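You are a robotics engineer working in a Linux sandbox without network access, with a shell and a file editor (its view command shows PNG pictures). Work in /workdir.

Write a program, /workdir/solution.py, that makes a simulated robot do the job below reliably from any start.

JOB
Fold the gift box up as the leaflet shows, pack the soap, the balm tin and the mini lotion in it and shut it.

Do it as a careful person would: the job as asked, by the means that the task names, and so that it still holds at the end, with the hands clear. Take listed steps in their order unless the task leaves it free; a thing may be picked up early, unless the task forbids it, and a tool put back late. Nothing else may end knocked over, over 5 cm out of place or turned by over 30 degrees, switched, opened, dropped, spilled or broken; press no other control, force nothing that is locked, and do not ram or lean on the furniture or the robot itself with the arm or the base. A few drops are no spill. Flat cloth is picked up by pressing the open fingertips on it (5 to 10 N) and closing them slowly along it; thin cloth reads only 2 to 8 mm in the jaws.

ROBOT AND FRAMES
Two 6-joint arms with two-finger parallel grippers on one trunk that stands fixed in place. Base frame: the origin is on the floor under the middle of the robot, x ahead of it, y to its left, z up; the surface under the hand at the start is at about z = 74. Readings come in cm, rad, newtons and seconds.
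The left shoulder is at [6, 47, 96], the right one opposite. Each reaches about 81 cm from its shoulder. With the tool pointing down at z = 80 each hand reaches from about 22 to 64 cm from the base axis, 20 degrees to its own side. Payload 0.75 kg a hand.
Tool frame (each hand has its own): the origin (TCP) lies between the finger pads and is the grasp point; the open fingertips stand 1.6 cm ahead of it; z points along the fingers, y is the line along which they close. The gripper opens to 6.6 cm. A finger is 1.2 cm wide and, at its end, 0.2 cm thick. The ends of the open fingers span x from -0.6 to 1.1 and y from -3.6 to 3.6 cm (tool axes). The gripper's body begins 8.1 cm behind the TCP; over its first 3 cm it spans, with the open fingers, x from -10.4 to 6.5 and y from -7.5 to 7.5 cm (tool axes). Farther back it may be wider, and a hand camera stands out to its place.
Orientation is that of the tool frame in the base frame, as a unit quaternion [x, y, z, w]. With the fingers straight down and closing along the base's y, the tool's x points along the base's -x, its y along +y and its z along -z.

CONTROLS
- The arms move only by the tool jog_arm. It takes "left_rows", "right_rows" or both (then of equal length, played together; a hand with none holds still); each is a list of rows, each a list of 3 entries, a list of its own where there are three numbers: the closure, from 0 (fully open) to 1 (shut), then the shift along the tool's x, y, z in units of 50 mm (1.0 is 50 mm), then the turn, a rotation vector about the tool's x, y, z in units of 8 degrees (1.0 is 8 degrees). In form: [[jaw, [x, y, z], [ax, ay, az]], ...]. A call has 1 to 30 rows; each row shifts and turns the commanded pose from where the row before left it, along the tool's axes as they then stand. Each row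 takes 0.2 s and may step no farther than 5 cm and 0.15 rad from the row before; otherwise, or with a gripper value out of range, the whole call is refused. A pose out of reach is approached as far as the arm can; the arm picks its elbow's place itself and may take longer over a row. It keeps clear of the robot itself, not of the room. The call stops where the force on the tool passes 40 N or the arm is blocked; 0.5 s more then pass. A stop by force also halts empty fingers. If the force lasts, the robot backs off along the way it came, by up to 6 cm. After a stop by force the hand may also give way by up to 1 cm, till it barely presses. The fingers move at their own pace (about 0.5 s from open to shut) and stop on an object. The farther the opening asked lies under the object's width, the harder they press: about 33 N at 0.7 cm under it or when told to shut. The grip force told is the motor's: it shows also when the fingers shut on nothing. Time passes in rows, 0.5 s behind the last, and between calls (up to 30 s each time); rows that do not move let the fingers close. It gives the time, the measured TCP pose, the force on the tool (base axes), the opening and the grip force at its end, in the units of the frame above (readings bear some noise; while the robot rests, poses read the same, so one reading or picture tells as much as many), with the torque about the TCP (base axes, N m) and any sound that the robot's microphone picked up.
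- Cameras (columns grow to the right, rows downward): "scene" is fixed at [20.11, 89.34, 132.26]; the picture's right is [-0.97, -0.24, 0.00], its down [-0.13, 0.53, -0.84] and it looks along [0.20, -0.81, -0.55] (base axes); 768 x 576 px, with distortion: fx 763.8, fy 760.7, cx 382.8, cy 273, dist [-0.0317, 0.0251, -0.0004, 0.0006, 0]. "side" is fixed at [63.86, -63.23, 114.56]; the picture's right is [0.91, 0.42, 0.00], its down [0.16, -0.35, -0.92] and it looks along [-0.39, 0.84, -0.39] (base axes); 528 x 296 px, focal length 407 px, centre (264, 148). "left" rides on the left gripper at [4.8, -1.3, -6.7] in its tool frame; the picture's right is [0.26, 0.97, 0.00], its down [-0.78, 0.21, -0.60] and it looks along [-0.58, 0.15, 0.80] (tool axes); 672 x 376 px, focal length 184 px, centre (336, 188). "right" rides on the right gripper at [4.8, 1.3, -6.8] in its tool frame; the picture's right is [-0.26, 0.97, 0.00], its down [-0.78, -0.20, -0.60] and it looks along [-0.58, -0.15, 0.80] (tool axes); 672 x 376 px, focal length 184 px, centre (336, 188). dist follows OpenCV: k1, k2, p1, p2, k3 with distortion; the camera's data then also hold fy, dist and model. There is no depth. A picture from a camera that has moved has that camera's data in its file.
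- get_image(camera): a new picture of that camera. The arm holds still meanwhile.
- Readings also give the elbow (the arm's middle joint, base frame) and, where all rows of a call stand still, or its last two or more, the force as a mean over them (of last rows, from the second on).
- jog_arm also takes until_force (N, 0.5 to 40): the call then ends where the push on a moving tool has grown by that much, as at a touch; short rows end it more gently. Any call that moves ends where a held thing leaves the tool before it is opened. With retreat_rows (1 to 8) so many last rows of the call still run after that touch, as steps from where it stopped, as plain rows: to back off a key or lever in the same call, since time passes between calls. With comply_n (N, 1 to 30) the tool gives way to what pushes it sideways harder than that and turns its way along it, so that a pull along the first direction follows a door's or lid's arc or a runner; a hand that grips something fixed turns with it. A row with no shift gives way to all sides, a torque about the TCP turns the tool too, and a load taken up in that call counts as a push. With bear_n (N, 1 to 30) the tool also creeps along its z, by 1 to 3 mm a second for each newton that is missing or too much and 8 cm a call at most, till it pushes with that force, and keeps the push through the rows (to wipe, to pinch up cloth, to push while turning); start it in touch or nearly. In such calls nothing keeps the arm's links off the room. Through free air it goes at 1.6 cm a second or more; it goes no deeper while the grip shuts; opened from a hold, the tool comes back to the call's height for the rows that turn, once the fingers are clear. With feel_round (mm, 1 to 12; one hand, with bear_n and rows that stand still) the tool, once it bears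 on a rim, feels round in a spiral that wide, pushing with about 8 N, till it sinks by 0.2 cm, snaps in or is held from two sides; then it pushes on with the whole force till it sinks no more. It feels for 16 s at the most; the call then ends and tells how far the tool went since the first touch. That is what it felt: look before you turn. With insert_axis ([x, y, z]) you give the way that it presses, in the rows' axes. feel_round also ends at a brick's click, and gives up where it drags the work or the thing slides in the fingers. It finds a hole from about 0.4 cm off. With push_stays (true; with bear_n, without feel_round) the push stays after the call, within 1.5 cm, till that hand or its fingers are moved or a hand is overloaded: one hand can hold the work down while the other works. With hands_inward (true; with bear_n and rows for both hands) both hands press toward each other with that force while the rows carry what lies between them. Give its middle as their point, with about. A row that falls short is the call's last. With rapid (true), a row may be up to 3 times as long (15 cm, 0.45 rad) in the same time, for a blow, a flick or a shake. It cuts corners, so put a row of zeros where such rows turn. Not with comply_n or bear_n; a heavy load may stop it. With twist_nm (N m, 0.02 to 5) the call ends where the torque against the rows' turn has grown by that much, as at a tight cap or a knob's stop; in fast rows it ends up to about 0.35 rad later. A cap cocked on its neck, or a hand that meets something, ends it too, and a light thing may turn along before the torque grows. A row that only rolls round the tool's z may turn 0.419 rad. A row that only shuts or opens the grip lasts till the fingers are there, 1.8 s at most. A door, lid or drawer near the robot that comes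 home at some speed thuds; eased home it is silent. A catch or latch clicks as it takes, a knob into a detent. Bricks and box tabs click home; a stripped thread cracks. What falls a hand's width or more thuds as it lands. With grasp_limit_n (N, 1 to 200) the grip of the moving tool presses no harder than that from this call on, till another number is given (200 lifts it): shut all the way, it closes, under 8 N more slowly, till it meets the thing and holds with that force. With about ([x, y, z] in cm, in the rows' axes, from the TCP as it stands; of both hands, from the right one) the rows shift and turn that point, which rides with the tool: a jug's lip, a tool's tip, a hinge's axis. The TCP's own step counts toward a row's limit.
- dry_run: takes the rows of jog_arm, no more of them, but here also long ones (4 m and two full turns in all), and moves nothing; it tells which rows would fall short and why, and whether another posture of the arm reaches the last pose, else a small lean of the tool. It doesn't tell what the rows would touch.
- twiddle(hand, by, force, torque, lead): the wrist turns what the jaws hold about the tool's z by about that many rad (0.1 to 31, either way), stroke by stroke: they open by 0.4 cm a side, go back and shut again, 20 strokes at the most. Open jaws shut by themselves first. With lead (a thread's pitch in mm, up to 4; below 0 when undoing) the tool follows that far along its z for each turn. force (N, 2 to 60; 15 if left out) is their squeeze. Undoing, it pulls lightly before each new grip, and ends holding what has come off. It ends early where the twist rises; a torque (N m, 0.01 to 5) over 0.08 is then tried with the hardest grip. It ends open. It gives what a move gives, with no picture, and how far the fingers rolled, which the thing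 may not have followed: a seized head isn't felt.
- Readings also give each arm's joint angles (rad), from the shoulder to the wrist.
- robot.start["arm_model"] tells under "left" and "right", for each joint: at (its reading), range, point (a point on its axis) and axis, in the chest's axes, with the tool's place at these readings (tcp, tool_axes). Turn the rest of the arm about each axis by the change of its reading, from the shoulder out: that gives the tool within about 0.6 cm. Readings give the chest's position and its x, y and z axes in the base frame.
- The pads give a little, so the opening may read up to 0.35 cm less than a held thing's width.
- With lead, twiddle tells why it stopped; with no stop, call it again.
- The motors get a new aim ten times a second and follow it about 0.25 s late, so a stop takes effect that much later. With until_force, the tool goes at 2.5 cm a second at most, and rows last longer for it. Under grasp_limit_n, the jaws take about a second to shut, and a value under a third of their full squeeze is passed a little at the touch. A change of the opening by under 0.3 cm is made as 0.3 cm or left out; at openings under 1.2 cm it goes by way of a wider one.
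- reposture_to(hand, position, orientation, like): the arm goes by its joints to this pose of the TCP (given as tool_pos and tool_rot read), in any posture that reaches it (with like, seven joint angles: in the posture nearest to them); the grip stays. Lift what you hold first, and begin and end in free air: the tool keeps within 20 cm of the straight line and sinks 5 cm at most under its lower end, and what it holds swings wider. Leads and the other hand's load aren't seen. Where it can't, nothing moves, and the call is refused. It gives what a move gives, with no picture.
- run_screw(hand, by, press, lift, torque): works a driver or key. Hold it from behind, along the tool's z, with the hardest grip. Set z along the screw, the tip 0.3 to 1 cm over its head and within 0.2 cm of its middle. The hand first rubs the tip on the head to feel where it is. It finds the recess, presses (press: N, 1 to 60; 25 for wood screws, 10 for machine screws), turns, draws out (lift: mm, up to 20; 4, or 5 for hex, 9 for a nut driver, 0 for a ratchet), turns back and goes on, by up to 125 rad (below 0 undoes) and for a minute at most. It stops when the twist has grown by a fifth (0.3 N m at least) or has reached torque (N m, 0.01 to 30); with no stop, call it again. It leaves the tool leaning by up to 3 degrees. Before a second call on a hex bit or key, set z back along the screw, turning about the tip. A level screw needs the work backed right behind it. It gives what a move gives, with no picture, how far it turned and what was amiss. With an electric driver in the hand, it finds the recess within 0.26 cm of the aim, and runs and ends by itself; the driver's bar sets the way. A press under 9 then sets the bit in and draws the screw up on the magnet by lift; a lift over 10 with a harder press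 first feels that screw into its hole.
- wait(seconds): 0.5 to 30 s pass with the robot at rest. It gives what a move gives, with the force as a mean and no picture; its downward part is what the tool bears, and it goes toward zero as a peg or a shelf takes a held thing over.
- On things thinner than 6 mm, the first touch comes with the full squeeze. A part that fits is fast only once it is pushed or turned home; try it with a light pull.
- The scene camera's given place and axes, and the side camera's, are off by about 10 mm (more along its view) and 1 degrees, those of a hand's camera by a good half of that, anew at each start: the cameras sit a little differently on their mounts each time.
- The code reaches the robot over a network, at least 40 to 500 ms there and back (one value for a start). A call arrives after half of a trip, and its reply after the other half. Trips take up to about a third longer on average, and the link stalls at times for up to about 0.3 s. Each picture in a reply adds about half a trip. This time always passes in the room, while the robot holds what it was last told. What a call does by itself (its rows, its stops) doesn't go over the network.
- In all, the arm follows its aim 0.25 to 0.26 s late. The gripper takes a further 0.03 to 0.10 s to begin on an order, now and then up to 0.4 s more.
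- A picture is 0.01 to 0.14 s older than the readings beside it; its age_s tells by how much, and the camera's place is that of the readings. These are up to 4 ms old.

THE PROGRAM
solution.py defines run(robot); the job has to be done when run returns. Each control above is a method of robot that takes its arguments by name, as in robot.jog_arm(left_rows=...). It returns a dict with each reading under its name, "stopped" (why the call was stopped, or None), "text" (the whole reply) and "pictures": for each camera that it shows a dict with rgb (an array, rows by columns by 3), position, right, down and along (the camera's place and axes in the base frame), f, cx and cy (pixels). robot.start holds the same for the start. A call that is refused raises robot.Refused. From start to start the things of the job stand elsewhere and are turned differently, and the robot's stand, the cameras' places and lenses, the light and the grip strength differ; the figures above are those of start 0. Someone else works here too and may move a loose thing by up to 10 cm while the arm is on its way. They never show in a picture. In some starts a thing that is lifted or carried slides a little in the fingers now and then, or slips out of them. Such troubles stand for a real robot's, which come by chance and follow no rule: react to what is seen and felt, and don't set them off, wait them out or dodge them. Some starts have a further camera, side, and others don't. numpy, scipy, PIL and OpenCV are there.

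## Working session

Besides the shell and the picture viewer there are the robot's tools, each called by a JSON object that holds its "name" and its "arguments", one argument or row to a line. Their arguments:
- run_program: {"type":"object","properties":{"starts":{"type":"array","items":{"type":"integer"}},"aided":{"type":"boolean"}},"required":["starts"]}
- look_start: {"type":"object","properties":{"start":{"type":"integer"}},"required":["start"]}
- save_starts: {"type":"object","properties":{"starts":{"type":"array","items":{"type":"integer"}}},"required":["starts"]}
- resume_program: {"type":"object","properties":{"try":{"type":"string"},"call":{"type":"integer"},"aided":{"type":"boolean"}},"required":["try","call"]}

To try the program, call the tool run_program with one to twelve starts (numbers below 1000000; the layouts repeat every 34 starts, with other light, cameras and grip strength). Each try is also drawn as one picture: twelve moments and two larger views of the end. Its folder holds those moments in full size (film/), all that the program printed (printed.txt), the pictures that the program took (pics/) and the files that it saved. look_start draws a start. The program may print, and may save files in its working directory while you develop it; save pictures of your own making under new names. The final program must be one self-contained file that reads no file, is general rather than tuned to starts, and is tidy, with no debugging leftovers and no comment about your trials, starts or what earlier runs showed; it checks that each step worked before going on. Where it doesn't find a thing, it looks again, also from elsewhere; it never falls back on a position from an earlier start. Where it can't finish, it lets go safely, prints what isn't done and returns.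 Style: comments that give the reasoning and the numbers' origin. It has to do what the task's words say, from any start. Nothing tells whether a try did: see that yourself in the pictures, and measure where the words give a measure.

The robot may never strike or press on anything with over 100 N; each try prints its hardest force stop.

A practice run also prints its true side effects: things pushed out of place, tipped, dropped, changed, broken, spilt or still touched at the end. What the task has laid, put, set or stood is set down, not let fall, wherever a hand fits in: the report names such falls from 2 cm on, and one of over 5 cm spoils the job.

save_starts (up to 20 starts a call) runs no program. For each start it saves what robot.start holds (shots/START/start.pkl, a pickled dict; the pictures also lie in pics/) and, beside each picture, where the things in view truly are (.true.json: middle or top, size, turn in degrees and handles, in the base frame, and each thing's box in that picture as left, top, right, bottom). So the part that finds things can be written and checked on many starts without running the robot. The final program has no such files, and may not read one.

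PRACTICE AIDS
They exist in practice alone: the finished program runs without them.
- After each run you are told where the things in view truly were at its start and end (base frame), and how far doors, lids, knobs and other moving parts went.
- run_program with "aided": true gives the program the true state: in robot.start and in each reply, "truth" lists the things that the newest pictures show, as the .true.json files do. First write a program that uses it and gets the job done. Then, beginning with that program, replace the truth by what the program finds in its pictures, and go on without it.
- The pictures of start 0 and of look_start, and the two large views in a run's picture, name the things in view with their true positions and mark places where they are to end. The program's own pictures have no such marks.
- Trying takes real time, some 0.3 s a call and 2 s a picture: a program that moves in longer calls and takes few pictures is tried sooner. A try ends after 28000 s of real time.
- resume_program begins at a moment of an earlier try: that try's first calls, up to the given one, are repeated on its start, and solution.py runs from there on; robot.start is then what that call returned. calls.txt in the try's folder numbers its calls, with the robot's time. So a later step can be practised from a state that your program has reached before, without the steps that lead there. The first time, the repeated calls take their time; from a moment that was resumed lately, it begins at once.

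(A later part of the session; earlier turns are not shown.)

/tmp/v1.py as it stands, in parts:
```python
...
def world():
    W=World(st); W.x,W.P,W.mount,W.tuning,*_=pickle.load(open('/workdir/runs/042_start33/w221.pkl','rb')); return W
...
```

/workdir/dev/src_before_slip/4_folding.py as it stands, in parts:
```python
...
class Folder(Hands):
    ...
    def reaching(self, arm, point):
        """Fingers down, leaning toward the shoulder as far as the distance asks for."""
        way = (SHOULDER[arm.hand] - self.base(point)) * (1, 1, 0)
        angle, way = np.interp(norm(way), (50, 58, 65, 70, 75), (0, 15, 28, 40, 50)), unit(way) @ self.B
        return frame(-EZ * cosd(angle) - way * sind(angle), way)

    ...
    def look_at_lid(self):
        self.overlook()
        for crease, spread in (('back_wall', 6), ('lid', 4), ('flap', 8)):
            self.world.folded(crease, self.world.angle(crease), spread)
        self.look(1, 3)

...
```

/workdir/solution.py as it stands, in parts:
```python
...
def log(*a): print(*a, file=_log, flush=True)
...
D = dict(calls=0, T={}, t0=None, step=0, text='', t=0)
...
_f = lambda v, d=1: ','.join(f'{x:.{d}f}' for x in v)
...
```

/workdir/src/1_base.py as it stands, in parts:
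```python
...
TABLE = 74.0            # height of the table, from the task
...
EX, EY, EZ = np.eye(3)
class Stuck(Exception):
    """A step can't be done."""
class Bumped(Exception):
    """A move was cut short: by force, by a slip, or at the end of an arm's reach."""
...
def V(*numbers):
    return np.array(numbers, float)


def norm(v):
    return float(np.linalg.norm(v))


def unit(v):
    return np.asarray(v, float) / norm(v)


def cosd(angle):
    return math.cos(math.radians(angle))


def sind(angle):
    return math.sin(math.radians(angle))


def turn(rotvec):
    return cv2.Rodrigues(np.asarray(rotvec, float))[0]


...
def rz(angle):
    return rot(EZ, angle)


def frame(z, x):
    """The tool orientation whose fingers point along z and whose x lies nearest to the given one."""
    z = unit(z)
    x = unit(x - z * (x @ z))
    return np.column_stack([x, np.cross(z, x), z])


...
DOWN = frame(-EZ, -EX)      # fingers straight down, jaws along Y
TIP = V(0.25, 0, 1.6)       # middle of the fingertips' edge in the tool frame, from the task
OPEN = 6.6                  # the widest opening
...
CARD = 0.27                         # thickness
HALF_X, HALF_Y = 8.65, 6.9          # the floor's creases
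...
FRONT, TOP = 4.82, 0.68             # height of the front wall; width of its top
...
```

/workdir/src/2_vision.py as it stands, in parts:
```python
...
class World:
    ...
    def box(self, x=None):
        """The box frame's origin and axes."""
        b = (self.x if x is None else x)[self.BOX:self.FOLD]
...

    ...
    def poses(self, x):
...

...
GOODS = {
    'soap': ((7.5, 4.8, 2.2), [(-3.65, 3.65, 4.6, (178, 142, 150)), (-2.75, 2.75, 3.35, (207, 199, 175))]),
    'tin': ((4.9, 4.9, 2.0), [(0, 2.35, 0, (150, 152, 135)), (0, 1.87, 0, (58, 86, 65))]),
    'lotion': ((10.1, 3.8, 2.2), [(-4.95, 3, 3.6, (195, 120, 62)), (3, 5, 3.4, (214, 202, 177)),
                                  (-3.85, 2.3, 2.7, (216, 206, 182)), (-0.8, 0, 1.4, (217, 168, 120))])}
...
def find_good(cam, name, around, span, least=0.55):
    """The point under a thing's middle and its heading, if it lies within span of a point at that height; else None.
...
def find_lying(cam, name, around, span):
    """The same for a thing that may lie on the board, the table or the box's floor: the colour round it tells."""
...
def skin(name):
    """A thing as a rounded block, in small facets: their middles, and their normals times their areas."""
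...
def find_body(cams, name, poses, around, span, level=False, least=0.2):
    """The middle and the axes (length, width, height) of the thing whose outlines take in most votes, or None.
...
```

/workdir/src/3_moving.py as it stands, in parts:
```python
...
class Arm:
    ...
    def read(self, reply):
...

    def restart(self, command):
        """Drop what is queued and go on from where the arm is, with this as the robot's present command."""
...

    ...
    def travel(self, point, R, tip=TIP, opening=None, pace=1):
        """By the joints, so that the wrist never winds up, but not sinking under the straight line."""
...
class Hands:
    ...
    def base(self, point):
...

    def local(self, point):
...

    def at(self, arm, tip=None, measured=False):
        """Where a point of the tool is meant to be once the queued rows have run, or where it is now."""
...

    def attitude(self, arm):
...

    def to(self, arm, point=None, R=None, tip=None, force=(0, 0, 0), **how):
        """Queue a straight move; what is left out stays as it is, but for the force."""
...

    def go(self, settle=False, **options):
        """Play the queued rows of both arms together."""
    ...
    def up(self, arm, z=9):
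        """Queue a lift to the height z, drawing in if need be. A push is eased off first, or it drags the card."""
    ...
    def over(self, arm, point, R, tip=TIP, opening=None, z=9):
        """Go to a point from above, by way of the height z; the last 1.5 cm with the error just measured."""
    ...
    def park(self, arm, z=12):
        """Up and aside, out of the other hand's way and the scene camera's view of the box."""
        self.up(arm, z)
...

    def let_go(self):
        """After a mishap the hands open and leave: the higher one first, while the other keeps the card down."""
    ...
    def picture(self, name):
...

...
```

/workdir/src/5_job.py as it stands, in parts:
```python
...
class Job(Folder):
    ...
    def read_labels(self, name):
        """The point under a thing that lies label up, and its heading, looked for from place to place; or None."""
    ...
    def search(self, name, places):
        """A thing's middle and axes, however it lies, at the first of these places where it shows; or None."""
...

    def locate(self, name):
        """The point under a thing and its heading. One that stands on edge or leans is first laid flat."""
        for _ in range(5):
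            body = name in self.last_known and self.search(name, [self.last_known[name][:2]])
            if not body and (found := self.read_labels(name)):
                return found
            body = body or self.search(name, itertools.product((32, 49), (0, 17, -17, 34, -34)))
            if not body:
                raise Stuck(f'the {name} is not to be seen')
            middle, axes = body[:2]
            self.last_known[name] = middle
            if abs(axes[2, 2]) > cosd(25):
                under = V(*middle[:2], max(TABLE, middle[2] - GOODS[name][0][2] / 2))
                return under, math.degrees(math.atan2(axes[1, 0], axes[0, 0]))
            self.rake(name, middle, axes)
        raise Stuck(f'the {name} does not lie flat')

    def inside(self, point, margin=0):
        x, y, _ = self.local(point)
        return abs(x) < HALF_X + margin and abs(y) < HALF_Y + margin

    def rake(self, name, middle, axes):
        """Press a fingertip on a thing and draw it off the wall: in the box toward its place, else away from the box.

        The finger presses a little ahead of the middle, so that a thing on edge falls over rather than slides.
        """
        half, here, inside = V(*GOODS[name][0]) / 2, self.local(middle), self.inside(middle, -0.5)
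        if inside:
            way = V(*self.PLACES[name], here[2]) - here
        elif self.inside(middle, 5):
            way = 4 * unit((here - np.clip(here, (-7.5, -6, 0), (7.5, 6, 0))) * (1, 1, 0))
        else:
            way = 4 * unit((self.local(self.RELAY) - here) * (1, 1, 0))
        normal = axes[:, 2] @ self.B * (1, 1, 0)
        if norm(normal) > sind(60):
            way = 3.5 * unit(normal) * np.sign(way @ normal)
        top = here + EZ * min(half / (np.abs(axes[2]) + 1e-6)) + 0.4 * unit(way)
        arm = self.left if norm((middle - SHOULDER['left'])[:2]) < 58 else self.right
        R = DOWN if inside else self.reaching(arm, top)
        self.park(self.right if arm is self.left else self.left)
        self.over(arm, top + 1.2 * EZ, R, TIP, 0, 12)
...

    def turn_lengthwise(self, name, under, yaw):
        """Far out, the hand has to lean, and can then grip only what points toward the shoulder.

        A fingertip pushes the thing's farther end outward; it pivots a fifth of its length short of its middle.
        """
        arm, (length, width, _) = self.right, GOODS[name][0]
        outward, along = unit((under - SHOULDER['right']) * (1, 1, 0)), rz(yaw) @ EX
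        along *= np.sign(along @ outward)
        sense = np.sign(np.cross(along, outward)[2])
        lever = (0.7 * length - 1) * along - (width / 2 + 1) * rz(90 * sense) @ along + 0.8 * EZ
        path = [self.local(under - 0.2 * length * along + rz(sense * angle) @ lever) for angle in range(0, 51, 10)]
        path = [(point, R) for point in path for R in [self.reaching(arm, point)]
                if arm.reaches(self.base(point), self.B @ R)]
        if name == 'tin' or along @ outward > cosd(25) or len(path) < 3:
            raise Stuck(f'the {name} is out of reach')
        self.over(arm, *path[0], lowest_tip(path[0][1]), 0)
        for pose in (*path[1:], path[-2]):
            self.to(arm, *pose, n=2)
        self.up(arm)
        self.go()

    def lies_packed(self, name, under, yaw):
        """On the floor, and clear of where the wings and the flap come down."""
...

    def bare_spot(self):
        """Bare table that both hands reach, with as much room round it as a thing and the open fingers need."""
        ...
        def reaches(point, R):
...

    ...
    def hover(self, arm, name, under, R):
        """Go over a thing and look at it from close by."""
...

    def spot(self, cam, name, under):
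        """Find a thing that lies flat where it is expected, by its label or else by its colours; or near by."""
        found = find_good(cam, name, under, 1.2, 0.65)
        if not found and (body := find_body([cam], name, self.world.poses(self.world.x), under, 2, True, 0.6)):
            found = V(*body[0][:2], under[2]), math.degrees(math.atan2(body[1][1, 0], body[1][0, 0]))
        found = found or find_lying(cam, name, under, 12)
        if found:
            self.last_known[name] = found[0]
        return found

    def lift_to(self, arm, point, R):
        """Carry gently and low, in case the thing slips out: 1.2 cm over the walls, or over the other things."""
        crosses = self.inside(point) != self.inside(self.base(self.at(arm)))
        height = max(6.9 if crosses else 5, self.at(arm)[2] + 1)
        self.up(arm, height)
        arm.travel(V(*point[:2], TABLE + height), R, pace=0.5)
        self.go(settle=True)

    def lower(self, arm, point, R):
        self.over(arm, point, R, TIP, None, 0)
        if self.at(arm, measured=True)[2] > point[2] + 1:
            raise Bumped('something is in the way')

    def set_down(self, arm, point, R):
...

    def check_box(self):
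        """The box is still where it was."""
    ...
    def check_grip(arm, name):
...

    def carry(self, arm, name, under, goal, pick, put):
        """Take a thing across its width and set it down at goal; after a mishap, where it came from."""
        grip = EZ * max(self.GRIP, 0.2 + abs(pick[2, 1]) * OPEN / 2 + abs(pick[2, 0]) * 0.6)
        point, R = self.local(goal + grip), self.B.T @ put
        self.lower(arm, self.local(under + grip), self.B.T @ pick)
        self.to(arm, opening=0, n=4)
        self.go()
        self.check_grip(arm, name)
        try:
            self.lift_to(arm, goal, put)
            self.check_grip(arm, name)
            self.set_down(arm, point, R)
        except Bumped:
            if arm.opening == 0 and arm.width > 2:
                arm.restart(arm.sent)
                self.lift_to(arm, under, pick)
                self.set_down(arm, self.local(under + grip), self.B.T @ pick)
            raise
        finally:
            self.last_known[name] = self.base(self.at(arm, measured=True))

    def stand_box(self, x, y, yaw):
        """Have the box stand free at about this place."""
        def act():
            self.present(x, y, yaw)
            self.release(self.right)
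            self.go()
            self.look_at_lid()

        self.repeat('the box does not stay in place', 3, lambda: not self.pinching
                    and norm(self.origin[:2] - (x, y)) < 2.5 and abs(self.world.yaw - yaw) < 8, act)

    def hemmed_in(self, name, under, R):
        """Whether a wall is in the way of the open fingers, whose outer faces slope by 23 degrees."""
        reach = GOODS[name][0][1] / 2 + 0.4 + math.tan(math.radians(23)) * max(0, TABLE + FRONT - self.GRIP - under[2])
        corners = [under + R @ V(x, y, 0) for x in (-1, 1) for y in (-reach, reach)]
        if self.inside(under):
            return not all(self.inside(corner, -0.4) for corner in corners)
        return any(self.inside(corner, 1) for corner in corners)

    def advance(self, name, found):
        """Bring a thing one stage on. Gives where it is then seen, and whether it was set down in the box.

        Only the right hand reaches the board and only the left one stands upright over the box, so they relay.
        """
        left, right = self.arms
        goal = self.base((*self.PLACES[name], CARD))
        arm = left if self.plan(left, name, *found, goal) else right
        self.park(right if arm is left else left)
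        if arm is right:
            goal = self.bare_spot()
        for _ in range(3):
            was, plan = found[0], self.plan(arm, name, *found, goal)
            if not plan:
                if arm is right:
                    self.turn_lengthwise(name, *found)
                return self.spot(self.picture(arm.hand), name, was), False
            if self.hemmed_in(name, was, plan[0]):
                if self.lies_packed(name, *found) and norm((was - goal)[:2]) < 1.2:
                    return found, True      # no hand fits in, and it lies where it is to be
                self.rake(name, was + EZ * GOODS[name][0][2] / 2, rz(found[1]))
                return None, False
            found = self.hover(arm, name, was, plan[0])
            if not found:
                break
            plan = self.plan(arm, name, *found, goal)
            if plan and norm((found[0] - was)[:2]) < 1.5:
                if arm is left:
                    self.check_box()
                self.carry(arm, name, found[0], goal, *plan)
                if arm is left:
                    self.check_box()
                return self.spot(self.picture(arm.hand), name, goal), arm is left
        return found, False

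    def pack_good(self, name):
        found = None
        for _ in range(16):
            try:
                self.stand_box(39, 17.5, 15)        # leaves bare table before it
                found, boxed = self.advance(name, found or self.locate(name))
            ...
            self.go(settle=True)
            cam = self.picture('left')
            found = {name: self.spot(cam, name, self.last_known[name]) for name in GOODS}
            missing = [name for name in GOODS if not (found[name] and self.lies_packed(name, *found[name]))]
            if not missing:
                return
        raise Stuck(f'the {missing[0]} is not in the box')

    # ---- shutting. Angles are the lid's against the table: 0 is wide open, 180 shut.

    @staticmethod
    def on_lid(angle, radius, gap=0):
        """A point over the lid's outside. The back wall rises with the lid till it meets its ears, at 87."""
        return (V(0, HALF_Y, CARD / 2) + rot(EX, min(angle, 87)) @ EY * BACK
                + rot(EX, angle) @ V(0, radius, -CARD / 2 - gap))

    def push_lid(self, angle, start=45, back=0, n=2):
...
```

```bash
cd /workdir && cat src/4_folding.py
```

```text
# ------------------------------------------------------------------------------------------------ folding

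class Folder(Hands):
    """The leaflet's steps. Places on the table are (x, y, heading) at which both arms reach the step's work."""

    def repeat(self, what, tries, done, act):
        """Act, which ends with a look, until done() holds. After a mishap the hands let go and look anew."""
        for _ in range(tries):
            if done():
                return
            try:
                act()
            except Bumped:
                self.let_go()
                self.overlook()
                self.look(2, 8)
        if not done():
            raise Stuck(what)

    def fold(self, crease, enough, tries, act):
        """Work a crease till it is seen to rest at enough degrees."""
        self.repeat(f'the {crease.replace("_", " ")} does not stay folded', tries,
                    lambda: self.world.angle(crease) >= enough, act)
        self.doubts = {}

    @staticmethod
    def check_pinch(arm):
        if not 0.1 < arm.width < 1.3:       # one layer of card reads 0.2, the doubled front wall 0.85
            raise Bumped(f'the {arm.hand} hand does not have the card')

    def pinch(self, arm, point, R):
        """Take the box by one of its walls."""
        self.over(arm, point, R, TIP, 3.6)
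        self.to(arm, opening=0, n=5)
        self.go()
        self.check_pinch(arm)
        self.pinching = arm

    def slide(self, x, y, yaw, tilt=0):
        """Move the pinched box, its back raised by tilt about the front wall's foot."""
        arm, foot = self.pinching, V(0, -HALF_Y - CARD / 2, 0)
        point, R = self.at(arm), self.attitude(arm)
        self.world.put(V(x, y, TABLE) + rz(yaw) @ (foot - rot(EX, tilt) @ foot), yaw, tilt)
        self.origin, self.B = self.world.box()
        self.to(arm, point, R, step=1.5)
        self.go()

    def bend(self, crease, pose, top, rest, seconds, opening, z):
        """Pinch a small panel with the left hand, turn it about its crease, hold it there and ease it back.

        pose gives the fingertips' place and orientation for an angle of the crease.
        """
        arm, start = self.left, self.world.angle(crease)
        self.doubts = {crease: (-18, 102)}
        point, R = pose(start)
        self.over(arm, point - 4 * R[:, 2], R, TIP, opening, z)
        self.to(arm, point)
        self.go(settle=True)
        self.to(arm, opening=0, n=4)
        self.go()
        self.check_pinch(arm)
        for angle in np.linspace(start, top, 24):
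            self.to(arm, *pose(angle), n=1)
        self.go()
        self.robot.wait(seconds=seconds)
        self.check_pinch(arm)
        self.world.folded(crease, rest, 4)
        self.doubts = {crease: (rest - 28, rest + 12)}
        for angle in np.linspace(top, rest, 10)[1:]:
            self.to(arm, *pose(angle), n=1)
        self.release(arm, 2.3, z)
        self.go()

    # ---- the blank goes to where both hands reach it

    def reaching(self, arm, point):
        """Fingers down, leaning toward the shoulder as far as the distance asks for."""
        way = (SHOULDER[arm.hand] - self.base(point)) * (1, 1, 0)
        angle, way = np.interp(norm(way), (50, 58, 65, 70, 75), (0, 15, 28, 40, 50)), unit(way) @ self.B
        return frame(-EZ * cosd(angle) - way * sind(angle), way)

    def drag(self, x, y, yaw):
        """Two fingers press on the flat card, far apart, and take it along against the table's friction of 0.3."""
        # On the front strip, as near to the right shoulder as keeps the hand off the robot's own platform.
        along = next((X for X in (-6, -3, 0, 3) if self.base((X, -14.5, 0))[0] > 30), 6)
        # The card turns about the left finger, so that one presses less: its load brakes the turn.
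        spots = {self.left: (V(0, 12, CARD), 8), self.right: (V(along, -14.5, CARD), 14)}
        for arm, (spot, _) in spots.items():
            R = self.reaching(arm, spot)
            self.over(arm, spot + 0.8 * EZ, R, lowest_tip(R), 0)
        for arm, (spot, force) in spots.items():
            self.to(arm, spot, force=-force * EZ)
        self.go()
        start, goal = V(*self.origin[:2], self.world.yaw), V(x, y, yaw)
        for x, y, yaw in np.linspace(start, goal, int(norm((goal - start) * (1, 1, 0.2))) + 3)[1:]:
            self.world.put((x, y, TABLE), yaw)
            self.origin, self.B = self.world.box()
            for arm, (spot, force) in spots.items():
                way = spot - self.at(arm)
                pull = 0.2 * way / max(norm(way), 0.3)
                self.to(arm, spot, self.reaching(arm, spot), force=force * (pull - EZ), n=1)
        self.go()
        for arm in self.arms:
            self.up(arm, 10)
        self.go()
        self.look(2, 8)

    def place(self, goal, cm, degrees):
        self.repeat('the blank does not slide into reach', 12,
                    lambda: norm(self.origin[:2] - goal[:2]) < cm and abs(self.world.yaw - goal[2]) < degrees,
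                    lambda: self.drag(*goal))

    def place_blank(self):
        # Not farther to the right than need be, where the board is.
        self.home = V(41.3, np.clip(self.origin[1] + 0.5, 19.5, 21.5), 2)
        self.place(self.home, 1, 3)

    # ---- the side walls

    # The left hand's lean, and where along the crease it lifts and pushes. The outer finger is the lower one.
    SIDE_WORK = {'far': (lean(12, 25), -2, 1), 'near': (lean(-9, 36), -3, 2)}

    def arc(self, hinge, out, angle, radius, inward=0, onward=0, **how):
        """The left fingertip to a point round a side wall's crease, pushing toward the crease and round it."""
        along, normal = out * cosd(angle) + EZ * sind(angle), EZ * cosd(angle) - out * sind(angle)
        self.to(self.left, hinge + along * radius + EZ * (1 - cosd(angle)) * CARD / 2,
                force=onward * normal - inward * along, **how)

    def butt(self, R, hinge, out):
        """Set the outer finger on the table beside the wall's edge, then close the jaws till it presses on the edge.

        The jaws move it more finely than the arm could, which sticks on the table.
        """
        arm, point = self.left, hinge + out * (SIDE + 0.45)
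        self.over(arm, point + 0.7 * EZ, R, lowest_tip(R, out, OPEN), OPEN, 2.5 if norm(self.at(arm) - point) < 8 else 9)
        self.to(arm, point - 0.15 * EZ, force=-2 * EZ)
        self.go()
        for squeeze in (1.2, 0.8, 0.8):
            now, point = self.at(arm, measured=True), self.at(arm)
            gap = (now - hinge) @ out - SIDE
            if gap < -0.03 and squeeze < 1:
                break
            self.to(arm, (*point[:2], max(point[2], now[2] - 0.05)), force=-5 * out - 3 * EZ,
                    opening=max(1.5, arm.width - 2 * max(gap, 0) - squeeze), n=4)
            self.go()
            arm.tip = lowest_tip(R, out, arm.width)
        arm.meant = arm.q

    def pry(self, end, height):
        """No fingertip gets under flat card, so lift the wall's edge by friction till the crease keeps a gap.

        The pad's friction on card is about 0.35, so the 11 N on the edge carry the 3 N that the crease resists
        with; the holding hand pushes back with half of it. Tells whether the edge stayed on the finger.
        """
        (R, y, _), out, holder = self.SIDE_WORK[end], EX * SIDES[end], self.right
        self.butt(R, out * HALF_X + EY * y, out)
        hinge, weight = self.at(self.left) - out * SIDE, holder.force[2] * EZ
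        self.to(holder, force=weight + 5.5 * out, n=3)
        self.arc(hinge, out, 0, SIDE, 7.7, -3, n=1)
        rise, missing, held = 0, height, True
        for _ in range(3):
            if held and missing > 0.15:
                full = rise + missing
                while rise < full:      # slowly at first, while the joints' friction turns round
                    rise = min(rise + 0.1 + 0.4 * min(rise, 0.8), full)
                    self.arc(hinge, out, math.degrees(rise / SIDE), SIDE, min(11, 7.7 + 3.3 * rise),
                             min(1.2 + 0.4 * rise, 10 * rise - 2), n=1)
                self.go()
                now = self.at(self.left, measured=True)
                held, missing = norm(now - hinge) > SIDE - 0.8, height - now[2]
        rest = max(3, 0.55 * math.degrees(rise / SIDE) - 4)
        self.to(holder, force=weight, n=3)
        self.arc(hinge, out, rest, SIDE, 4.4, n=4)
        self.arc(hinge, out, rest, SIDE + 0.9, tip=lowest_tip(R, out, OPEN), opening=OPEN, n=3)
        self.go()
        return held

    def swing(self, end, *stages):
        """Swing a side wall up on the finger through these (angle, radius), with the force that its crease asks.

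        From the arm's lag, the crease resists with 5 N cm, and 0.16 more for each degree.
        """
        out = EX * SIDES[end]
        for angle, radius in stages:
            self.arc(out * HALF_X + EY * self.SIDE_WORK[end][2], out, angle, radius,
                     3 * (angle < 35), (5 + 0.16 * angle) / np.interp(angle, (68, 92), (4.5, 3.8)))

    def scoop(self, end):
        """Slide the fingertip into the gap and lift the wall."""
        (R, _, y), out = self.SIDE_WORK[end], EX * SIDES[end]
        self.butt(R, out * HALF_X + EY * y, out)
        self.swing(end, (3, 4.1), (10, 4.1), (20, 4), (30, 3.9), (40, 3.7), (55, 3.6), (68, 3.6))
        self.go()

    def overbend(self, end):
        """Press the wall over as far as its ears allow, 142 degrees, and let it come back slowly."""
        out = EX * SIDES[end]
        hinge = out * HALF_X + EY * self.SIDE_WORK[end][2]
        self.swing(end, *((angle, 3.9) for angle in range(80, 141, 12)))
        self.arc(hinge, out, 142, 3.9, 0, 10.5)     # 12 N would bend the ears backward
        self.go()
        self.robot.wait(seconds=25)
        for angle in (135, 122, 110, *range(103, 65, -6)):
            self.arc(hinge, out, angle, 4, 0, max(0, angle - 85) / 10, n=1)
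        self.arc(hinge, out, 62, 6.4)
        self.up(self.left)
        self.go()
        for ear in ('_front_ear', '_back_ear'):
            self.world.folded(end + ear, -4, 5)

    def raise_side(self, end):
        crease, out, (R, _, y) = end + '_side', EX * SIDES[end], self.SIDE_WORK[end]
        height = 1.7        # cm at the edge, or 22 degrees, of which 6 stay

        def act():
            nonlocal height
            self.place(self.home + (-0.3, 0, 2), 1.5, 6)
            self.hold(self.right, -1, -6, lean(-20, -42), 22)
            self.doubts = {crease: (0, 100)}
            angle = min(self.world.angle(crease), 80) - 12
            if angle > 3:
                self.over(self.left, out * (HALF_X + 6.4 * cosd(angle)) + EY * y + EZ * 6.4 * sind(angle),
                          R, lowest_tip(R, out, OPEN), OPEN)
                self.arc(out * HALF_X + EY * y, out, angle, 3.9)
                self.swing(end, *((a, 3.8) for a in np.arange(angle + 12, 75, 12)))
            else:
                held = self.pry(end, height)
                self.look()
                if not held or height < 1.3:        # a slip undoes the set: go up in smaller stages
                    height = height + 0.8 if held else max(1.1, height - 0.35)
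                    return
                self.scoop(end)
                self.look()
                if self.world.angle(crease) < 45:
                    return
            self.overbend(end)
            self.look()

        self.fold(crease, 76, 12, act)

    def raise_sides(self):
        self.raise_side('far')
        self.up(self.left)
        self.left.travel(self.base((-11.5, 9, 9)), self.B @ self.SIDE_WORK['near'][0], TIP, OPEN)
        self.raise_side('near')

    # ---- the ears

    def fold_ear(self, end, which):
        s, e, crease = SIDES[end], 1 if which == 'back' else -1, f'{end}_{which}_ear'
        up, inward = V(s * cosd(86), 0, sind(86)), V(-s * sind(86), 0, cosd(86))    # the side walls rest at about 85

        def pose(angle):
            along = e * EY * cosd(angle) + inward * sind(angle)
            return (V(s * HALF_X, e * EAR_Y, CARD / 2) + 2.7 * up + 4.5 * along,
                    frame(along * sind(11) - up * cosd(11), s * along))

        def act():
            self.place(self.home + (-0.8, 0, 3), 2, 7)
            self.hold(self.right, 0, -15.4, lean(0, -34, EY), 18)
            self.bend(crease, pose, 150, 88, 4, 4, 9)
            self.world.folded(end + '_side', self.world.angle(end + '_side'), 4)
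            self.look()

        self.fold(crease, 75, 4, act)

    def fold_ears(self):
        for end, which in (('far', 'back'), ('near', 'back'), ('near', 'front'), ('far', 'front')):
            self.fold_ear(end, which)

    # ---- the front wall

    def crease_front(self):
        """The right hand holds the front strip flat while the left tips the box over it by the near wall."""
        hinge, point, R = V(0, -HALF_Y, CARD / 2), V(-8.9, 0, 1.9), rot(EY, -4) @ lean(0, 36)

        def swing(start, end, n, **options):
            for angle in np.linspace(start, end, n + 1)[1:]:
                self.to(self.left, hinge + rot(EX, angle) @ (point - hinge), rot(EX, angle) @ R, n=1)
            self.go(**options)

        def act():
            self.park(self.right)
            self.pinch(self.left, point, R)
            self.slide(*self.home)
            self.hold(self.right, 5.5, -15.3, lean(-16, -31, EY), 15)
            self.doubts = {'front_wall': (0, 60)}
            swing(0, 74, 11)
            self.robot.wait(seconds=6)
            swing(74, 36, 6)        # where the crease carries nothing, so that the holder can leave
            self.up(self.right, 3)
            self.to(self.right, (5.5, -18, 11))
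            self.go()
            # If the wall has slid in the fingers, the box lands early: a light grip lets it slide back.
            self.to(self.left, n=2)
            swing(36, 0, 9, grasp_limit_n=5)
            self.world.folded('front_wall', 30, 5)
            self.right.travel(V(36, -8, 88), self.B @ self.attitude(self.right))
            self.to(self.left, n=2)
            self.go(grasp_limit_n=200)
            self.slide(38.5, 12.5, 13)
            self.release(self.left, 3.3, back=0)
            self.go()
            self.look(1, 3)

        self.fold('front_wall', 22, 5, act)

    @staticmethod
    def roll(wall, strip):
        """The right hand's inner finger on the inner wall: the front wall raised, and the strip turned in, so far.

        The finger stays 3.3 cm out on the inner wall; a shorter lever jams on the ears. Meanwhile the jaws open,
        so that the outer finger comes down outside the front wall.
        """
        def along(angle):
            return rot(EX, -angle) @ -EY

        inward = along(180 + strip)
        point = (FRONT * EZ + TOP * along(90 + np.clip(strip - 10, 0, 90)) + 3.3 * along(90 + strip)
                 - inward * CARD / 2)
        opening = np.interp(strip, (0, 60, 100, 160), (0, point[1] + 1.8, point[1] + 1, point[1] + 0.8))
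        angle = min(45, np.interp(strip, (0, 40, 100, 160), (45, 28, 10, -3)) + 90 - wall)
        R = rot(EX, angle) @ rot(EY, -np.interp(angle, (10, 45), (27, 10))) @ DOWN      # clear of the left hand
        force = 22 / (3.3 + TOP * (strip < 100) + FRONT * (wall < 91))      # these creases resist with 22 N cm
        Q = rot(EX, 90 - wall)
        return dict(point=V(-2.5, -HALF_Y, CARD / 2) + Q @ point, R=R, opening=opening,
                    tip=TIP + EY * np.sign(R[1, 1]) * opening / 2, force=force * Q @ inward)

    @staticmethod
    def prop(wall, gap=0):
        """The right hand's outer finger under the front wall, with the jaws wide astride a strip that has a set."""
        R, Q = rot(EX, 45) @ rot(EY, -10) @ DOWN, rot(EX, 90 - wall)
        return dict(point=V(-2.5, -HALF_Y, CARD / 2) + Q @ V(0, -CARD / 2 - gap, 3.6), R=R, opening=OPEN,
                    tip=TIP - EY * np.sign(R[1, 1]) * OPEN / 2, force=4 * (gap == 0) * Q @ EY)

    def roll_strip(self):
        """Raise the front wall, then turn the strip in over the ears; turned in earlier, it would land before them."""
        wall = self.world.angle('front_wall') - 7
        strip = max(0, self.world.angle('wall_top') + self.world.angle('inner_wall'))
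        self.expect_front((52, 50, 52), 5)      # where they come to rest if this fails
        self.hold(self.left, -0.5, 4.3, lean(3, 38), 20)
        start = self.roll(wall, strip) if strip < 30 else self.prop(wall, 0.5)
        way_in = V(0, 2.3, -0.3) if strip < 30 else 4 * start['R'][:, 2]
        self.over(self.right, start['point'] - way_in, start['R'], start['tip'], start['opening'], 11)
        if strip >= 30:
            self.to(self.right, **start)
        for angle in np.linspace(wall, 90, 5):
            self.to(self.right, **self.roll(angle, strip) if strip < 30 else self.prop(angle), n=3)
        for angle in np.arange(160, strip + 5, -20)[::-1]:
            self.to(self.right, **self.roll(91, angle), n=3)
        self.go()

    def seat_tabs(self):
        """The right hand pinches the doubled wall, and the left one presses its top till both tabs click.

        The top slopes up to its inner edge, where alone a push has a lever: the left fingertips lie across it.
        """
        left, right = self.arms
        point, edge = V(-2.5, -6.56, 2.4), V(6.3, -6.15, 5.1)
        # The tabs drag on the floor, so the finger rises as the jaws shut: its friction lifts them.
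        self.to(right, point + 0.2 * EZ, tip=TIP, force=2 * EZ, opening=0, n=5)
        self.to(right, point, rot(EY, -36) @ DOWN, n=5)
        self.go()
        self.to(right, n=2)
        self.go(grasp_limit_n=12)       # enough against the crease, and the inner wall can still slide
        self.over(left, edge + EZ, lean(21, 11), TIP, 0)
        for force in (14, 22, 30):
            if self.clicks < 2:
                self.to(left, edge, force=-force * EZ)
                self.go()
        self.up(left, 7)
        self.to(left, (9, 0, 10))
        self.go()
        self.release(right)
        self.go(grasp_limit_n=200)

    def expect_front(self, angles, spread):
        for crease, angle in zip(('front_wall', 'wall_top', 'inner_wall'), angles):
            self.world.folded(crease, angle, spread)

    def roll_front(self):
        def act():
            self.clicks, self.doubts = 0, {'inner_wall': (0, 112), 'front_wall': (30, 96)}
            if self.world.angle('front_wall') < 85:
                self.roll_strip()
            else:
                self.pinch(self.right, V(-2.5, -6.56, 2.4), rot(EY, -36) @ DOWN)
            self.seat_tabs()
            if self.clicks:
                self.doubts = {'front_wall': (30, 96)}
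                self.expect_front((90, 80, 100), 0.1)
                for end in SIDES:       # the wall draws the ears down, and with them the side walls upright
                    self.world.folded(end + '_side', 89, 0.1)
                    self.world.folded(end + '_front_ear', 90, 0.1)
            self.overlook()
            self.look(1, 3)

        self.repeat('the front wall does not lock', 4, lambda: self.clicks and self.world.angle('front_wall') > 84, act)
        self.expect_front((90, 80, 100), 0.1)
        self.doubts = {}

    # ---- the back wall, the wings and the flap

    def present(self, x, y, yaw, tilt=0):
        """The right hand takes the front wall, leaning away from the lid's work, and sets the box ready."""
        if self.pinching is not self.right:
            self.pinch(self.right, V(-4, -6.56, 2.7), rot(EY, -36) @ DOWN)
        elif norm(self.origin[:2] - (x, y)) < 1 and abs(self.B[2, 1] - sind(tilt)) < 0.06:
            return
        self.slide(x, y, yaw, tilt)
        self.look_at_lid()

    def look_at_lid(self):
        self.overlook()
        for crease, spread in (('back_wall', 6), ('lid', 4), ('flap', 8)):
            self.world.folded(crease, self.world.angle(crease), spread)
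        self.look(1, 3)

    def raise_back(self):
        """The box is tipped so that the left finger gets under the flap, and that pushes lid and back wall up."""
        left, right = self.arms
        foot, hinge = V(0, -HALF_Y - CARD / 2, 0), V(0, HALF_Y, CARD / 2)

        def act():
            self.present(42, 13, 5)
            self.doubts = {'back_wall': (0, 72)}
            point, R = self.at(right), self.attitude(right)

            def move(tilt, angle, n, push=0):
                Q = rot(EX, tilt)
                self.to(right, foot + Q @ (point - foot), Q @ R, n=n)
                self.to(left, foot + Q @ (hinge + rot(EX, angle) @ V(0, 19, -CARD / 2) - foot),
                        force=rot(EX, tilt + angle) @ EZ * push, n=n)

            left.travel(self.base((0, 31, 22)), self.B @ lean(0, 45, EY), TIP, 0)
            self.to(left, (0, 31, 14))
            self.go(settle=True)
            self.to(left, (0, 32, 8))
            self.to(right, foot + rot(EX, 20) @ (point - foot), rot(EX, 20) @ R)
            self.go()
            self.to(left, (0, 25, 8))
            self.go()
            for tilt, angle in ((20, 5), (20, 15), (20, 25), (15, 40), (8, 57), (0, 75), (0, 87), (0, 99)):
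                move(tilt, angle, 3, 1)
            self.go()
            self.robot.wait(seconds=8)
            for angle in range(90, 39, -10):
                move(0, angle, 2)
            self.to(left, (0, 26, 16))
            self.look_at_lid()

        self.fold('back_wall', 28, 3, act)

    def lid(self, more=0):
        """The middle of the lid's crease, the way to its free edge, and its normal, if the back wall gives by more."""
        back = self.world.angle('back_wall') + more
        Q = rot(EX, back + self.world.angle('lid'))
        return V(0, HALF_Y, CARD / 2) + rot(EX, back) @ EY * BACK, Q @ EY, Q @ EZ

    def fold_wing(self, end):
        s, crease = SIDES[end], end + '_wing'

        def pose(angle):
            hinge, along, normal = self.lid()
            out = s * EX * cosd(angle) + normal * sind(angle)
            return hinge + 9.2 * along + s * EX * WING_X + 2.6 * out, frame(-along * cosd(33) - out * sind(33), -out)

        def act():
            self.present(43, 13, 14, 16)    # tipped, since the hand has to come along the lid from above
            self.bend(crease, pose, 150, 88, 20, 5.3, 21)
            self.look_at_lid()

        self.fold(crease, 82, 4, act)

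    def fold_flap(self):
        def pose(angle):        # near the end the lid is pulled back, so that the hand doesn't come out level
            back = min(0, 38 - self.world.angle('back_wall'))
            hinge, along, normal = self.lid(np.interp(angle, (60, 110), (0, back)))
            out = along * cosd(angle) + normal * sind(angle)
            return hinge + LID * along + 2 * EX + 1.6 * out, frame(EX * sind(5) - out * cosd(5), -EX)

        def act():
            self.present(41, 14, 5)
            self.bend('flap', pose, 110, 66, 2, 5.3, 21)
            self.look_at_lid()

        self.fold('flap', 45, 4, act)

    def fold_lid_tabs(self):
        self.fold_wing('far')
        self.fold_wing('near')
        self.fold_flap()
```

```bash
cd /workdir && python3 - <<'EOF'
import re
p='src/5_job.py'; s=open(p).read()

def swap(a, b, new):
    global s
    i=s.index(a); j=s.index(b, i)
    s=s[:i]+new+s[j:]

swap('    def locate(self, name):', '    def turn_lengthwise', '''    def locate(self, name):
        """The point under a thing and its heading. One that stands on edge is first laid flat."""
        for _ in range(5):
            body = name in self.last_known and self.search(name, [self.last_known[name][:2]])
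            if not body and (found := self.read_labels(name)):
                return found
            body = body or self.search(name, itertools.product((32, 49), (0, 17, -17, 34, -34)))
            if not body:
                raise Stuck(f'the {name} is not to be seen')
            middle, axes = body[:2]
            self.last_known[name] = middle
            if abs(axes[2, 2]) > cosd(60):      # let go at less than that, it falls flat by itself
                under = V(*middle[:2], max(TABLE, middle[2] - GOODS[name][0][2] / 2))
                return under, math.degrees(math.atan2(axes[1, 0], axes[0, 0]))
            self.shove(name, middle, axes, 2)
        raise Stuck(f'the {name} does not lie flat')

    def inside(self, point, margin=0):
        x, y, _ = self.local(point)
        return abs(x) < HALF_X + margin and abs(y) < HALF_Y + margin

    def leeway(self, point, way):
        """How far it is from a point to a wall, going this way: 9 at most. Between its ears the back is open."""
        steps = np.arange(0, 9, 0.1)
        x, y, _ = self.local(point + steps[:, None] * way).T
        hollow = (abs(x) < 8.5) & (y > -6.15) & ((y < 6.4) | (abs(x) < 2.6))
        return steps[(abs(x) < 8.8) & (y > -7.05) & (y < 6.7) & ~hollow].min(initial=9)

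    def hemmed_in(self, name, under, R):
        """Whether a wall is in the way of the open fingers, whose outer faces slope by 23 degrees."""
        need = GOODS[name][0][1] / 2 + 0.4 + math.tan(math.radians(23)) * max(0, TABLE + FRONT - self.GRIP - under[2])
        return any(self.leeway(under + x * R[:, 0], y * R[:, 1]) < need for x in (-0.9, 0.9) for y in (-1, 1))

    def shove(self, name, middle, axes, k):
        """Push a thing 3 cm along its axis k, by its upper edge, so that it comes off a wall or falls flat.

        By a wall the jaws stand open astride it, and one finger wedges down between the wall and the thing.
        """
        way = unit(axes[:, k] * (1, 1, 0))
        way = max(way, -way, key=lambda w: self.leeway(middle, w) + 0.01 * w @ (self.RELAY - middle))
        body = skin(name)[0] @ axes.T
        depth, top = -(body @ way).min(), middle[2] + body[:, 2].max()
        gap = self.leeway(middle, -way) - depth
        edge = V(*middle[:2], top - 1.1) - depth * way
        start, end = edge - min(gap, 0.9) * way, edge + 3 * way
        opening, leans = (OPEN, (8, 0, -10)) if gap < 2 else (0, (-15, 0))
        stances = [(arm, frame(-EZ * cosd(angle) - way * sind(angle), side * np.cross(EZ, way)))
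                   for angle in leans for arm in self.arms for side in (1, -1)]
        arm, R = next(((arm, R) for arm, R in stances if all(arm.reaches(p - way * opening / 2, R) for p in (start, end))),
                      (self.right, self.B @ self.reaching(self.right, self.local(start))))
        self.park(self.right if arm is self.left else self.left)
        above = V(*start[:2], max(top + 0.5, TABLE + 4.2))      # under the wall's top if it can, to feel the wall
        self.over(arm, self.local(above + max(0, 0.5 - gap) * way), self.B.T @ R,
                  TIP + EY * np.sign(R[:, 1] @ way) * opening / 2, opening, 12)
        for point in (above, start, end):
            self.to(arm, self.local(point), step=0.6)
        self.up(arm, 10)
        self.go()
        self.last_known[name] = middle + 3 * way
        self.look_at_lid()

''')

swap('    def spot(self', '    def lower(self', '''    def spot(self, cam, name, under):
        """Find a thing that lies flat where it is expected, by its label or else by its colours; or near by."""
        found = find_good(cam, name, under, 1.2, 0.65)
        if not found and (body := find_body([cam], name, self.world.poses(self.world.x), under, 2, True, 0.35)):
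            found = V(*body[0][:2], under[2]), math.degrees(math.atan2(body[1][1, 0], body[1][0, 0]))
        found = found or find_lying(cam, name, under, 12)
        if found:
            self.last_known[name] = found[0]
        return found

    def lift_to(self, arm, point, R, height):
        self.up(arm, height)
        arm.travel(V(*point[:2], TABLE + height), R, pace=0.5)
        self.go(settle=True)

''')

swap('    def carry(self', '    def stand_box', '''    def grasp(self, arm, name, point, R):
        """Take a thing across its width. Tells whether the fingers got down beside it."""
        if self.inside(point, 4):       # there is little room
            self.to(arm, opening=GOODS[name][0][1] + 0.9, n=2)
        try:
            self.lower(arm, self.local(point), self.B.T @ R)
        except Bumped:
            self.let_go()
            return False
        self.to(arm, opening=0, n=4)
        self.go()
        self.check_grip(arm, name)
        return True

    def carry(self, arm, name, under, yaw, goal, pick, put):
        """Pick a thing up and set it down at goal; after a mishap, where it came from. Tells whether it went."""
        grip = EZ * max(self.GRIP, 0.2 + abs(pick[2, 1]) * OPEN / 2 + abs(pick[2, 0]) * 0.6)
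        if not self.grasp(arm, name, under + grip, pick):
            self.shove(name, under + EZ * GOODS[name][0][2] / 2, rz(yaw), 0)
            return False
        # Gently and low, in case it slips out: 1.2 cm over the walls, or over the other things.
        height = self.local(under + grip)[2] + (6.2 if self.inside(under) or self.inside(goal) else 3.5)
        try:
            self.lift_to(arm, goal, put, height)
            self.check_grip(arm, name)
            self.set_down(arm, self.local(goal + grip), self.B.T @ put)
        except Bumped:
            if arm.opening == 0 and arm.width > 2:
                arm.restart(arm.sent)
                self.lift_to(arm, under, pick, height)
                self.set_down(arm, self.local(under + grip), self.B.T @ pick)
            raise
        finally:
            self.last_known[name] = self.base(self.at(arm, measured=True))
        return True

''')

swap('''    def hemmed_in(self, name, under, R):
        """Whether a wall is in the way of the open fingers, whose outer faces slope by 23 degrees."""
        reach =''', '    # ---- shutting.', '''    def advance(self, name, found):
        """Bring a thing one stage on. Gives where it is then seen, and whether it was set down in the box.

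        Only the right hand reaches the board and only the left one stands upright over the box, so they relay.
        """
        left, right = self.arms
        goal = self.base((*self.PLACES[name], CARD))
        arm = left if self.plan(left, name, *found, goal) else right
        self.park(right if arm is left else left)
        if arm is right:
            goal = self.bare_spot()
        for _ in range(3):
            was, plan = found[0], self.plan(arm, name, *found, goal)
            if not plan:
                if arm is right:
                    self.turn_lengthwise(name, *found)
                return self.spot(self.picture(arm.hand), name, was), False
            if self.hemmed_in(name, was, plan[0]):
                self.shove(name, was + EZ * GOODS[name][0][2] / 2, self.B if name == 'tin' else rz(found[1]), 1)
                return None, False
            found = self.hover(arm, name, was, plan[0])
            if not found:
                break
            plan = self.plan(arm, name, *found, goal)
            if plan and norm((found[0] - was)[:2]) < 1.5:
                if arm is left:
                    self.check_box()
                if not self.carry(arm, name, *found, goal, *plan):
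                    return None, False
                if arm is left:
                    self.check_box()
                return self.spot(self.picture(arm.hand), name, goal), arm is left
        return found, False

    def pack_good(self, name):
        found = None
        for _ in range(12):
            try:
                self.stand_box(39, 17.5, 15)        # leaves bare table before it
                found, boxed = self.advance(name, found or self.locate(name))
                if boxed and found and self.lies_packed(name, *found):
                    return
            except Bumped:
                found = None
                self.let_go()
                self.look_at_lid()

    def pack(self):
        """All three are looked at in the end; if one isn't in, those that lie off their places are packed anew."""
        astray = list(GOODS)
        for _ in range(3):
            for name in astray:
                self.pack_good(name)
            self.up(self.left)
            self.left.travel(self.base((0, 2, 14)), self.B @ rz(90) @ DOWN, TIP, OPEN)
            self.go(settle=True)
            cam = self.picture('left')
            found = {name: self.spot(cam, name, V(*self.last_known[name][:2], TABLE + CARD)) for name in GOODS}
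            missing = [name for name in GOODS if not (found[name] and self.lies_packed(name, *found[name]))]
            if not missing:
                return
            astray = [name for name in GOODS
                      if name in missing or norm(self.local(found[name][0])[:2] - self.PLACES[name]) > 1]
        raise Stuck(f'the {missing[0]} is not in the box')

''')
open(p,'w').write(s)
EOF
cat > dev/x_drop.py <<'EOF'


# each good slips at the given shares of the carry, one after the other
SLIPS = dict(soap=[0.45], tin=[0.62], lotion=[0.6])
_lt0 = Job.lift_to; _pg1 = Job.pack_good
def _lt(s, arm, point, R, h):
    todo = SLIPS.get(D['name'] + ('_r' if arm is s.right else ''))
    if not todo or s.inside(s.base(s.at(arm))): return _lt0(s, arm, point, R, h)
    s.up(arm, h); a = s.at(arm); b = s.local(V(*point[:2], TABLE + h)); u = todo.pop(0)
    R0 = s.attitude(arm); Rm = R0 @ turn(Rotation.from_matrix(R0.T @ s.B.T @ R).as_rotvec() * u)
    s.to(arm, a + (b - a) * u, Rm, step=2); s.to(arm, a + (b - a) * (u + 0.1), opening=OPEN, n=1); s.to(arm, n=2)
    s.go(); t = D['T'][D['name']]; log('DROP', D['name'], u, _f(s.at(arm)))
    raise Bumped('imitated')
def _pgd(s, name): D['name'] = name; return _pg1(s, name)
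Job.lift_to, Job.pack_good = _lt, _pgd
_rk0 = Job.shove
def _rk(s, name, m, axes, k):
    log('RAKE', name, k, _f(s.local(m))); _rk0(s, name, m, axes, k)
Job.shove = _rk
EOF
cat dev/mk; ls dev/q; cat dev/q/body.py; ls runs | tail -15; dev/mk runs/071_start146/w227.pkl dev/x_drop.py stop=shut
```

```text
#!/usr/bin/env python3
"""mk [final] [runs/X/wN.pkl] [stop=step] [extra.py]: build solution.py"""
import sys,glob,base64,os
os.chdir('/workdir'); s=''.join(open(f).read() for f in sorted(glob.glob('src/*.py')))
if 'final' not in sys.argv:
    s+=open('dev/debug.py').read()
    for a in sys.argv[1:]:
        if a.endswith('.pkl'): s=s.replace('RESUME = None','RESUME = %r'%base64.b64encode(open(a,'rb').read()).decode())
        if a.startswith('stop='): s=s.replace('STOP = None','STOP = %r'%a[5:])
        if a.endswith('.py'): s+=open(a).read()
open('solution.py','w').write(s); os.chdir('/tmp'); exec(compile(s,'solution.py','exec'),{})
body.py
cover.py
gs.py
hue.py
reach.py
vm.py
import sys,pickle,glob,cv2,time,numpy as np
exec(open('/workdir/src/1_base.py').read()+open('/workdir/src/2_vision.py').read())
np.set_printoptions(precision=2,suppress=True,linewidth=200)
rows=[]
for f in sum((sorted(glob.glob(f'/workdir/runs/{a}*/b*.pkl') if '.pkl' not in a else glob.glob('/workdir/runs/'+a)) for a in sys.argv[1:]),[]):
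    d=pickle.load(open(f,'rb')); cams=[dict(c,tone=camera(dict(c,position=c['p']))['tone']) for c in d['cams']]; T=d['T']; n=d['name']
    c=V(*T['centre']); c[:2]-=d['t0'][:2]; t=time.time(); m,R,sc=find_body(cams,n,d['poses'],d['around'],d.get('span',10),d.get('level',False),least=-9) if 'least' in find_body.__code__.co_varnames else find_body(cams,n,d['poses'],d['around'],d.get('span',10),d.get('level',False))
    print(f[14:],n,len(cams),f'score {sc:.2f} err',m-c,f"tilt {np.degrees(np.arccos(min(1,abs(R[2,2])))):.0f}/{T['tilt']} yaw {np.degrees(np.arctan2(R[1,0],R[0,0]))%180:.0f}/{(T['yaw']+90*(n=='lotion'))%180:.0f} z {c[2]-74:.1f} {time.time()-t:.1f}s")
    row=[]
    for cam in cams[:5]:
        im=cam['rgb'][...,::-1].copy(); h=V(*GOODS[n][0])/2; S=V(*itertools.product((-1,1),repeat=3)); uv=project(cam,m+(S*h)@R.T); u0=project(cam,c); k=100/(7.5*cam['f']/norm(c-cam['p']))
        im=cv2.warpAffine(im,V([k,0,100-k*u0[0]],[0,k,100-k*u0[1]]),(200,200)); uv=(uv-u0)*k+100
        for i in range(8):
            for j in range(i):
                if abs(S[i]-S[j]).sum()==2: cv2.line(im,tuple(uv[i].astype(int).tolist()),tuple(uv[j].astype(int).tolist()),(255,255,0),1)
        row.append(im)
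    rows.append(np.hstack(row+[np.zeros((200,200,3),np.uint8)]*(5-len(row))))
cv2.imwrite('/tmp/v.png',np.vstack(rows[-5:]))
069_start150
070_start136
071_start138
071_start141
071_start143
071_start144
071_start145
071_start146
071_start147
071_start149
071_start150
072_start145
073_start145
074_start146
075_start146
```

{"name": "resume_program", "arguments": {
  "try": "071_start146",
  "call": 227,
  "aided": true
}}

```text
start 146: the program ran to its end; ended at 2080 s after 958 calls; force stops 0; side effects: none; picture: runs/076_start146/film.png
truly, at the start (base frame, cm): gift box middle [36.1, 21.7, 74.1], turned -6.0 degrees; soap middle [36.7, -15.7, 75.9], turned 135.0 degrees; gift box inside top [36.1, 21.8, 74.3], turned -6.0 degrees; balm tin middle [43.0, -9.5, 75.8], turned 119.0 degrees; mini lotion middle [50.5, -4.8, 75.9], turned -146.0 degrees; parts board middle [43.6, -10.2, 74.4], turned 129.0 degrees; gift box back wall middle [36.9, 30.9, 74.1], turned to -0.0 degrees (shut 90.0, open 0.0); gift box left side middle [25.0, 22.7, 74.1], turned to 0.0 degrees (shut 90.0, open 0.0); gift box front wall middle [35.2, 12.4, 74.1], turned to -0.0 degrees (shut 90.0, open 0.0); gift box inner wall middle [34.6, 7.0, 74.1], turned to 0.0 degrees (shut 90.0, open 0.0); gift box right side middle [47.1, 20.6, 74.1], turned to 0.0 degrees (shut 90.0, open 0.0); gift box wall top middle [34.9, 9.6, 74.1], turned to -0.0 degrees (shut 90.0, open 0.0); gift box left back ear middle [25.9, 31.9, 74.1], turned to 0.0 degrees (shut 90.0, open 0.0); gift box left front ear middle [24.1, 13.3, 74.1], turned to -0.0 degrees (shut 90.0, open 0.0); gift box right back ear middle [47.9, 29.8, 74.1], turned to 0.0 degrees (shut 90.0, open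 0.0); gift box right front ear middle [46.1, 11.1, 74.1], turned to -0.0 degrees (shut 90.0, open 0.0)
truly, at the end (base frame, cm): gift box middle [39.1, 17.4, 74.1], turned 15.0 degrees; soap middle [36.3, 15.0, 75.4], turned -166.0 degrees; gift box inside top [39.0, 17.5, 74.3], turned 15.0 degrees; balm tin middle [46.2, 14.3, 76.7], turned 0.0 degrees; mini lotion middle [38.5, 21.2, 75.4], turned -75.0 degrees; gift box wall top middle [40.7, 11.0, 79.0], turned to 79.5 degrees (shut 90.0, open 0.0); gift box right lid wing middle [43.4, 33.4, 83.0], turned to 88.3 degrees (shut 90.0, open 0.0); gift box lid middle [35.2, 32.3, 81.5], turned to -0.1 degrees (shut 90.0, open 0.0); gift box lid flap middle [34.1, 36.6, 87.6], turned to 58.6 degrees (shut 90.0, open 0.0); gift box left lid wing middle [27.4, 29.3, 83.0], turned to 86.8 degrees (shut 90.0, open 0.0); gift box right back ear middle [43.2, 25.4, 76.6], turned to 86.8 degrees (shut 90.0, open 0.0); gift box left back ear middle [31.6, 22.4, 76.6], turned to 86.7 degrees (shut 90.0, open 0.0); gift box inner wall middle [40.6, 11.3, 76.7], turned to 99.5 degrees (shut 90.0, open 0.0); gift box right side middle [47.5, 19.5, 76.6], turned to 88.8 degrees (shut 90.0, open 0.0); gift box front wall middle [40.8, 10.7, 76.6], turned to 89.5 degrees (shut 90.0, open 0.0); gift box back wall middle [36.9, 25.8, 75.7], turned to 40.9 degrees (shut 90.0, open 0.0)
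truly, parts that move: gift box back wall turns from 90 (shut) to 0 (open) degrees: -0 at the start, -0 to 41.4 on the way, 40.9 at the end; gift box left side turns from 90 (shut) to 0 (open) degrees: 0 at the start, 0 to 88.8 on the way, 88.8 at the end; gift box front wall turns from 90 (shut) to 0 (open) degrees: -0 at the start, -0 to 90 on the way, 89.5 at the end; gift box inner wall turns from 90 (shut) to 0 (open) degrees: 0 at the start, 0 to 100.2 on the way, 99.5 at the end; gift box right side turns from 90 (shut) to 0 (open) degrees: 0 at the start, 0 to 88.8 on the way, 88.8 at the end; gift box wall top turns from 90 (shut) to 0 (open) degrees: -0 at the start, -0 to 80.3 on the way, 79.5 at the end; gift box left back ear turns from 90 (shut) to 0 (open) degrees: 0 at the start, 0 to 86.7 on the way, 86.7 at the end; gift box left front ear turns from 90 (shut) to 0 (open) degrees: -0 at the start, -0 to 89.6 on the way, 89.6 at the end
stopped at pack the tin is not in the box
```

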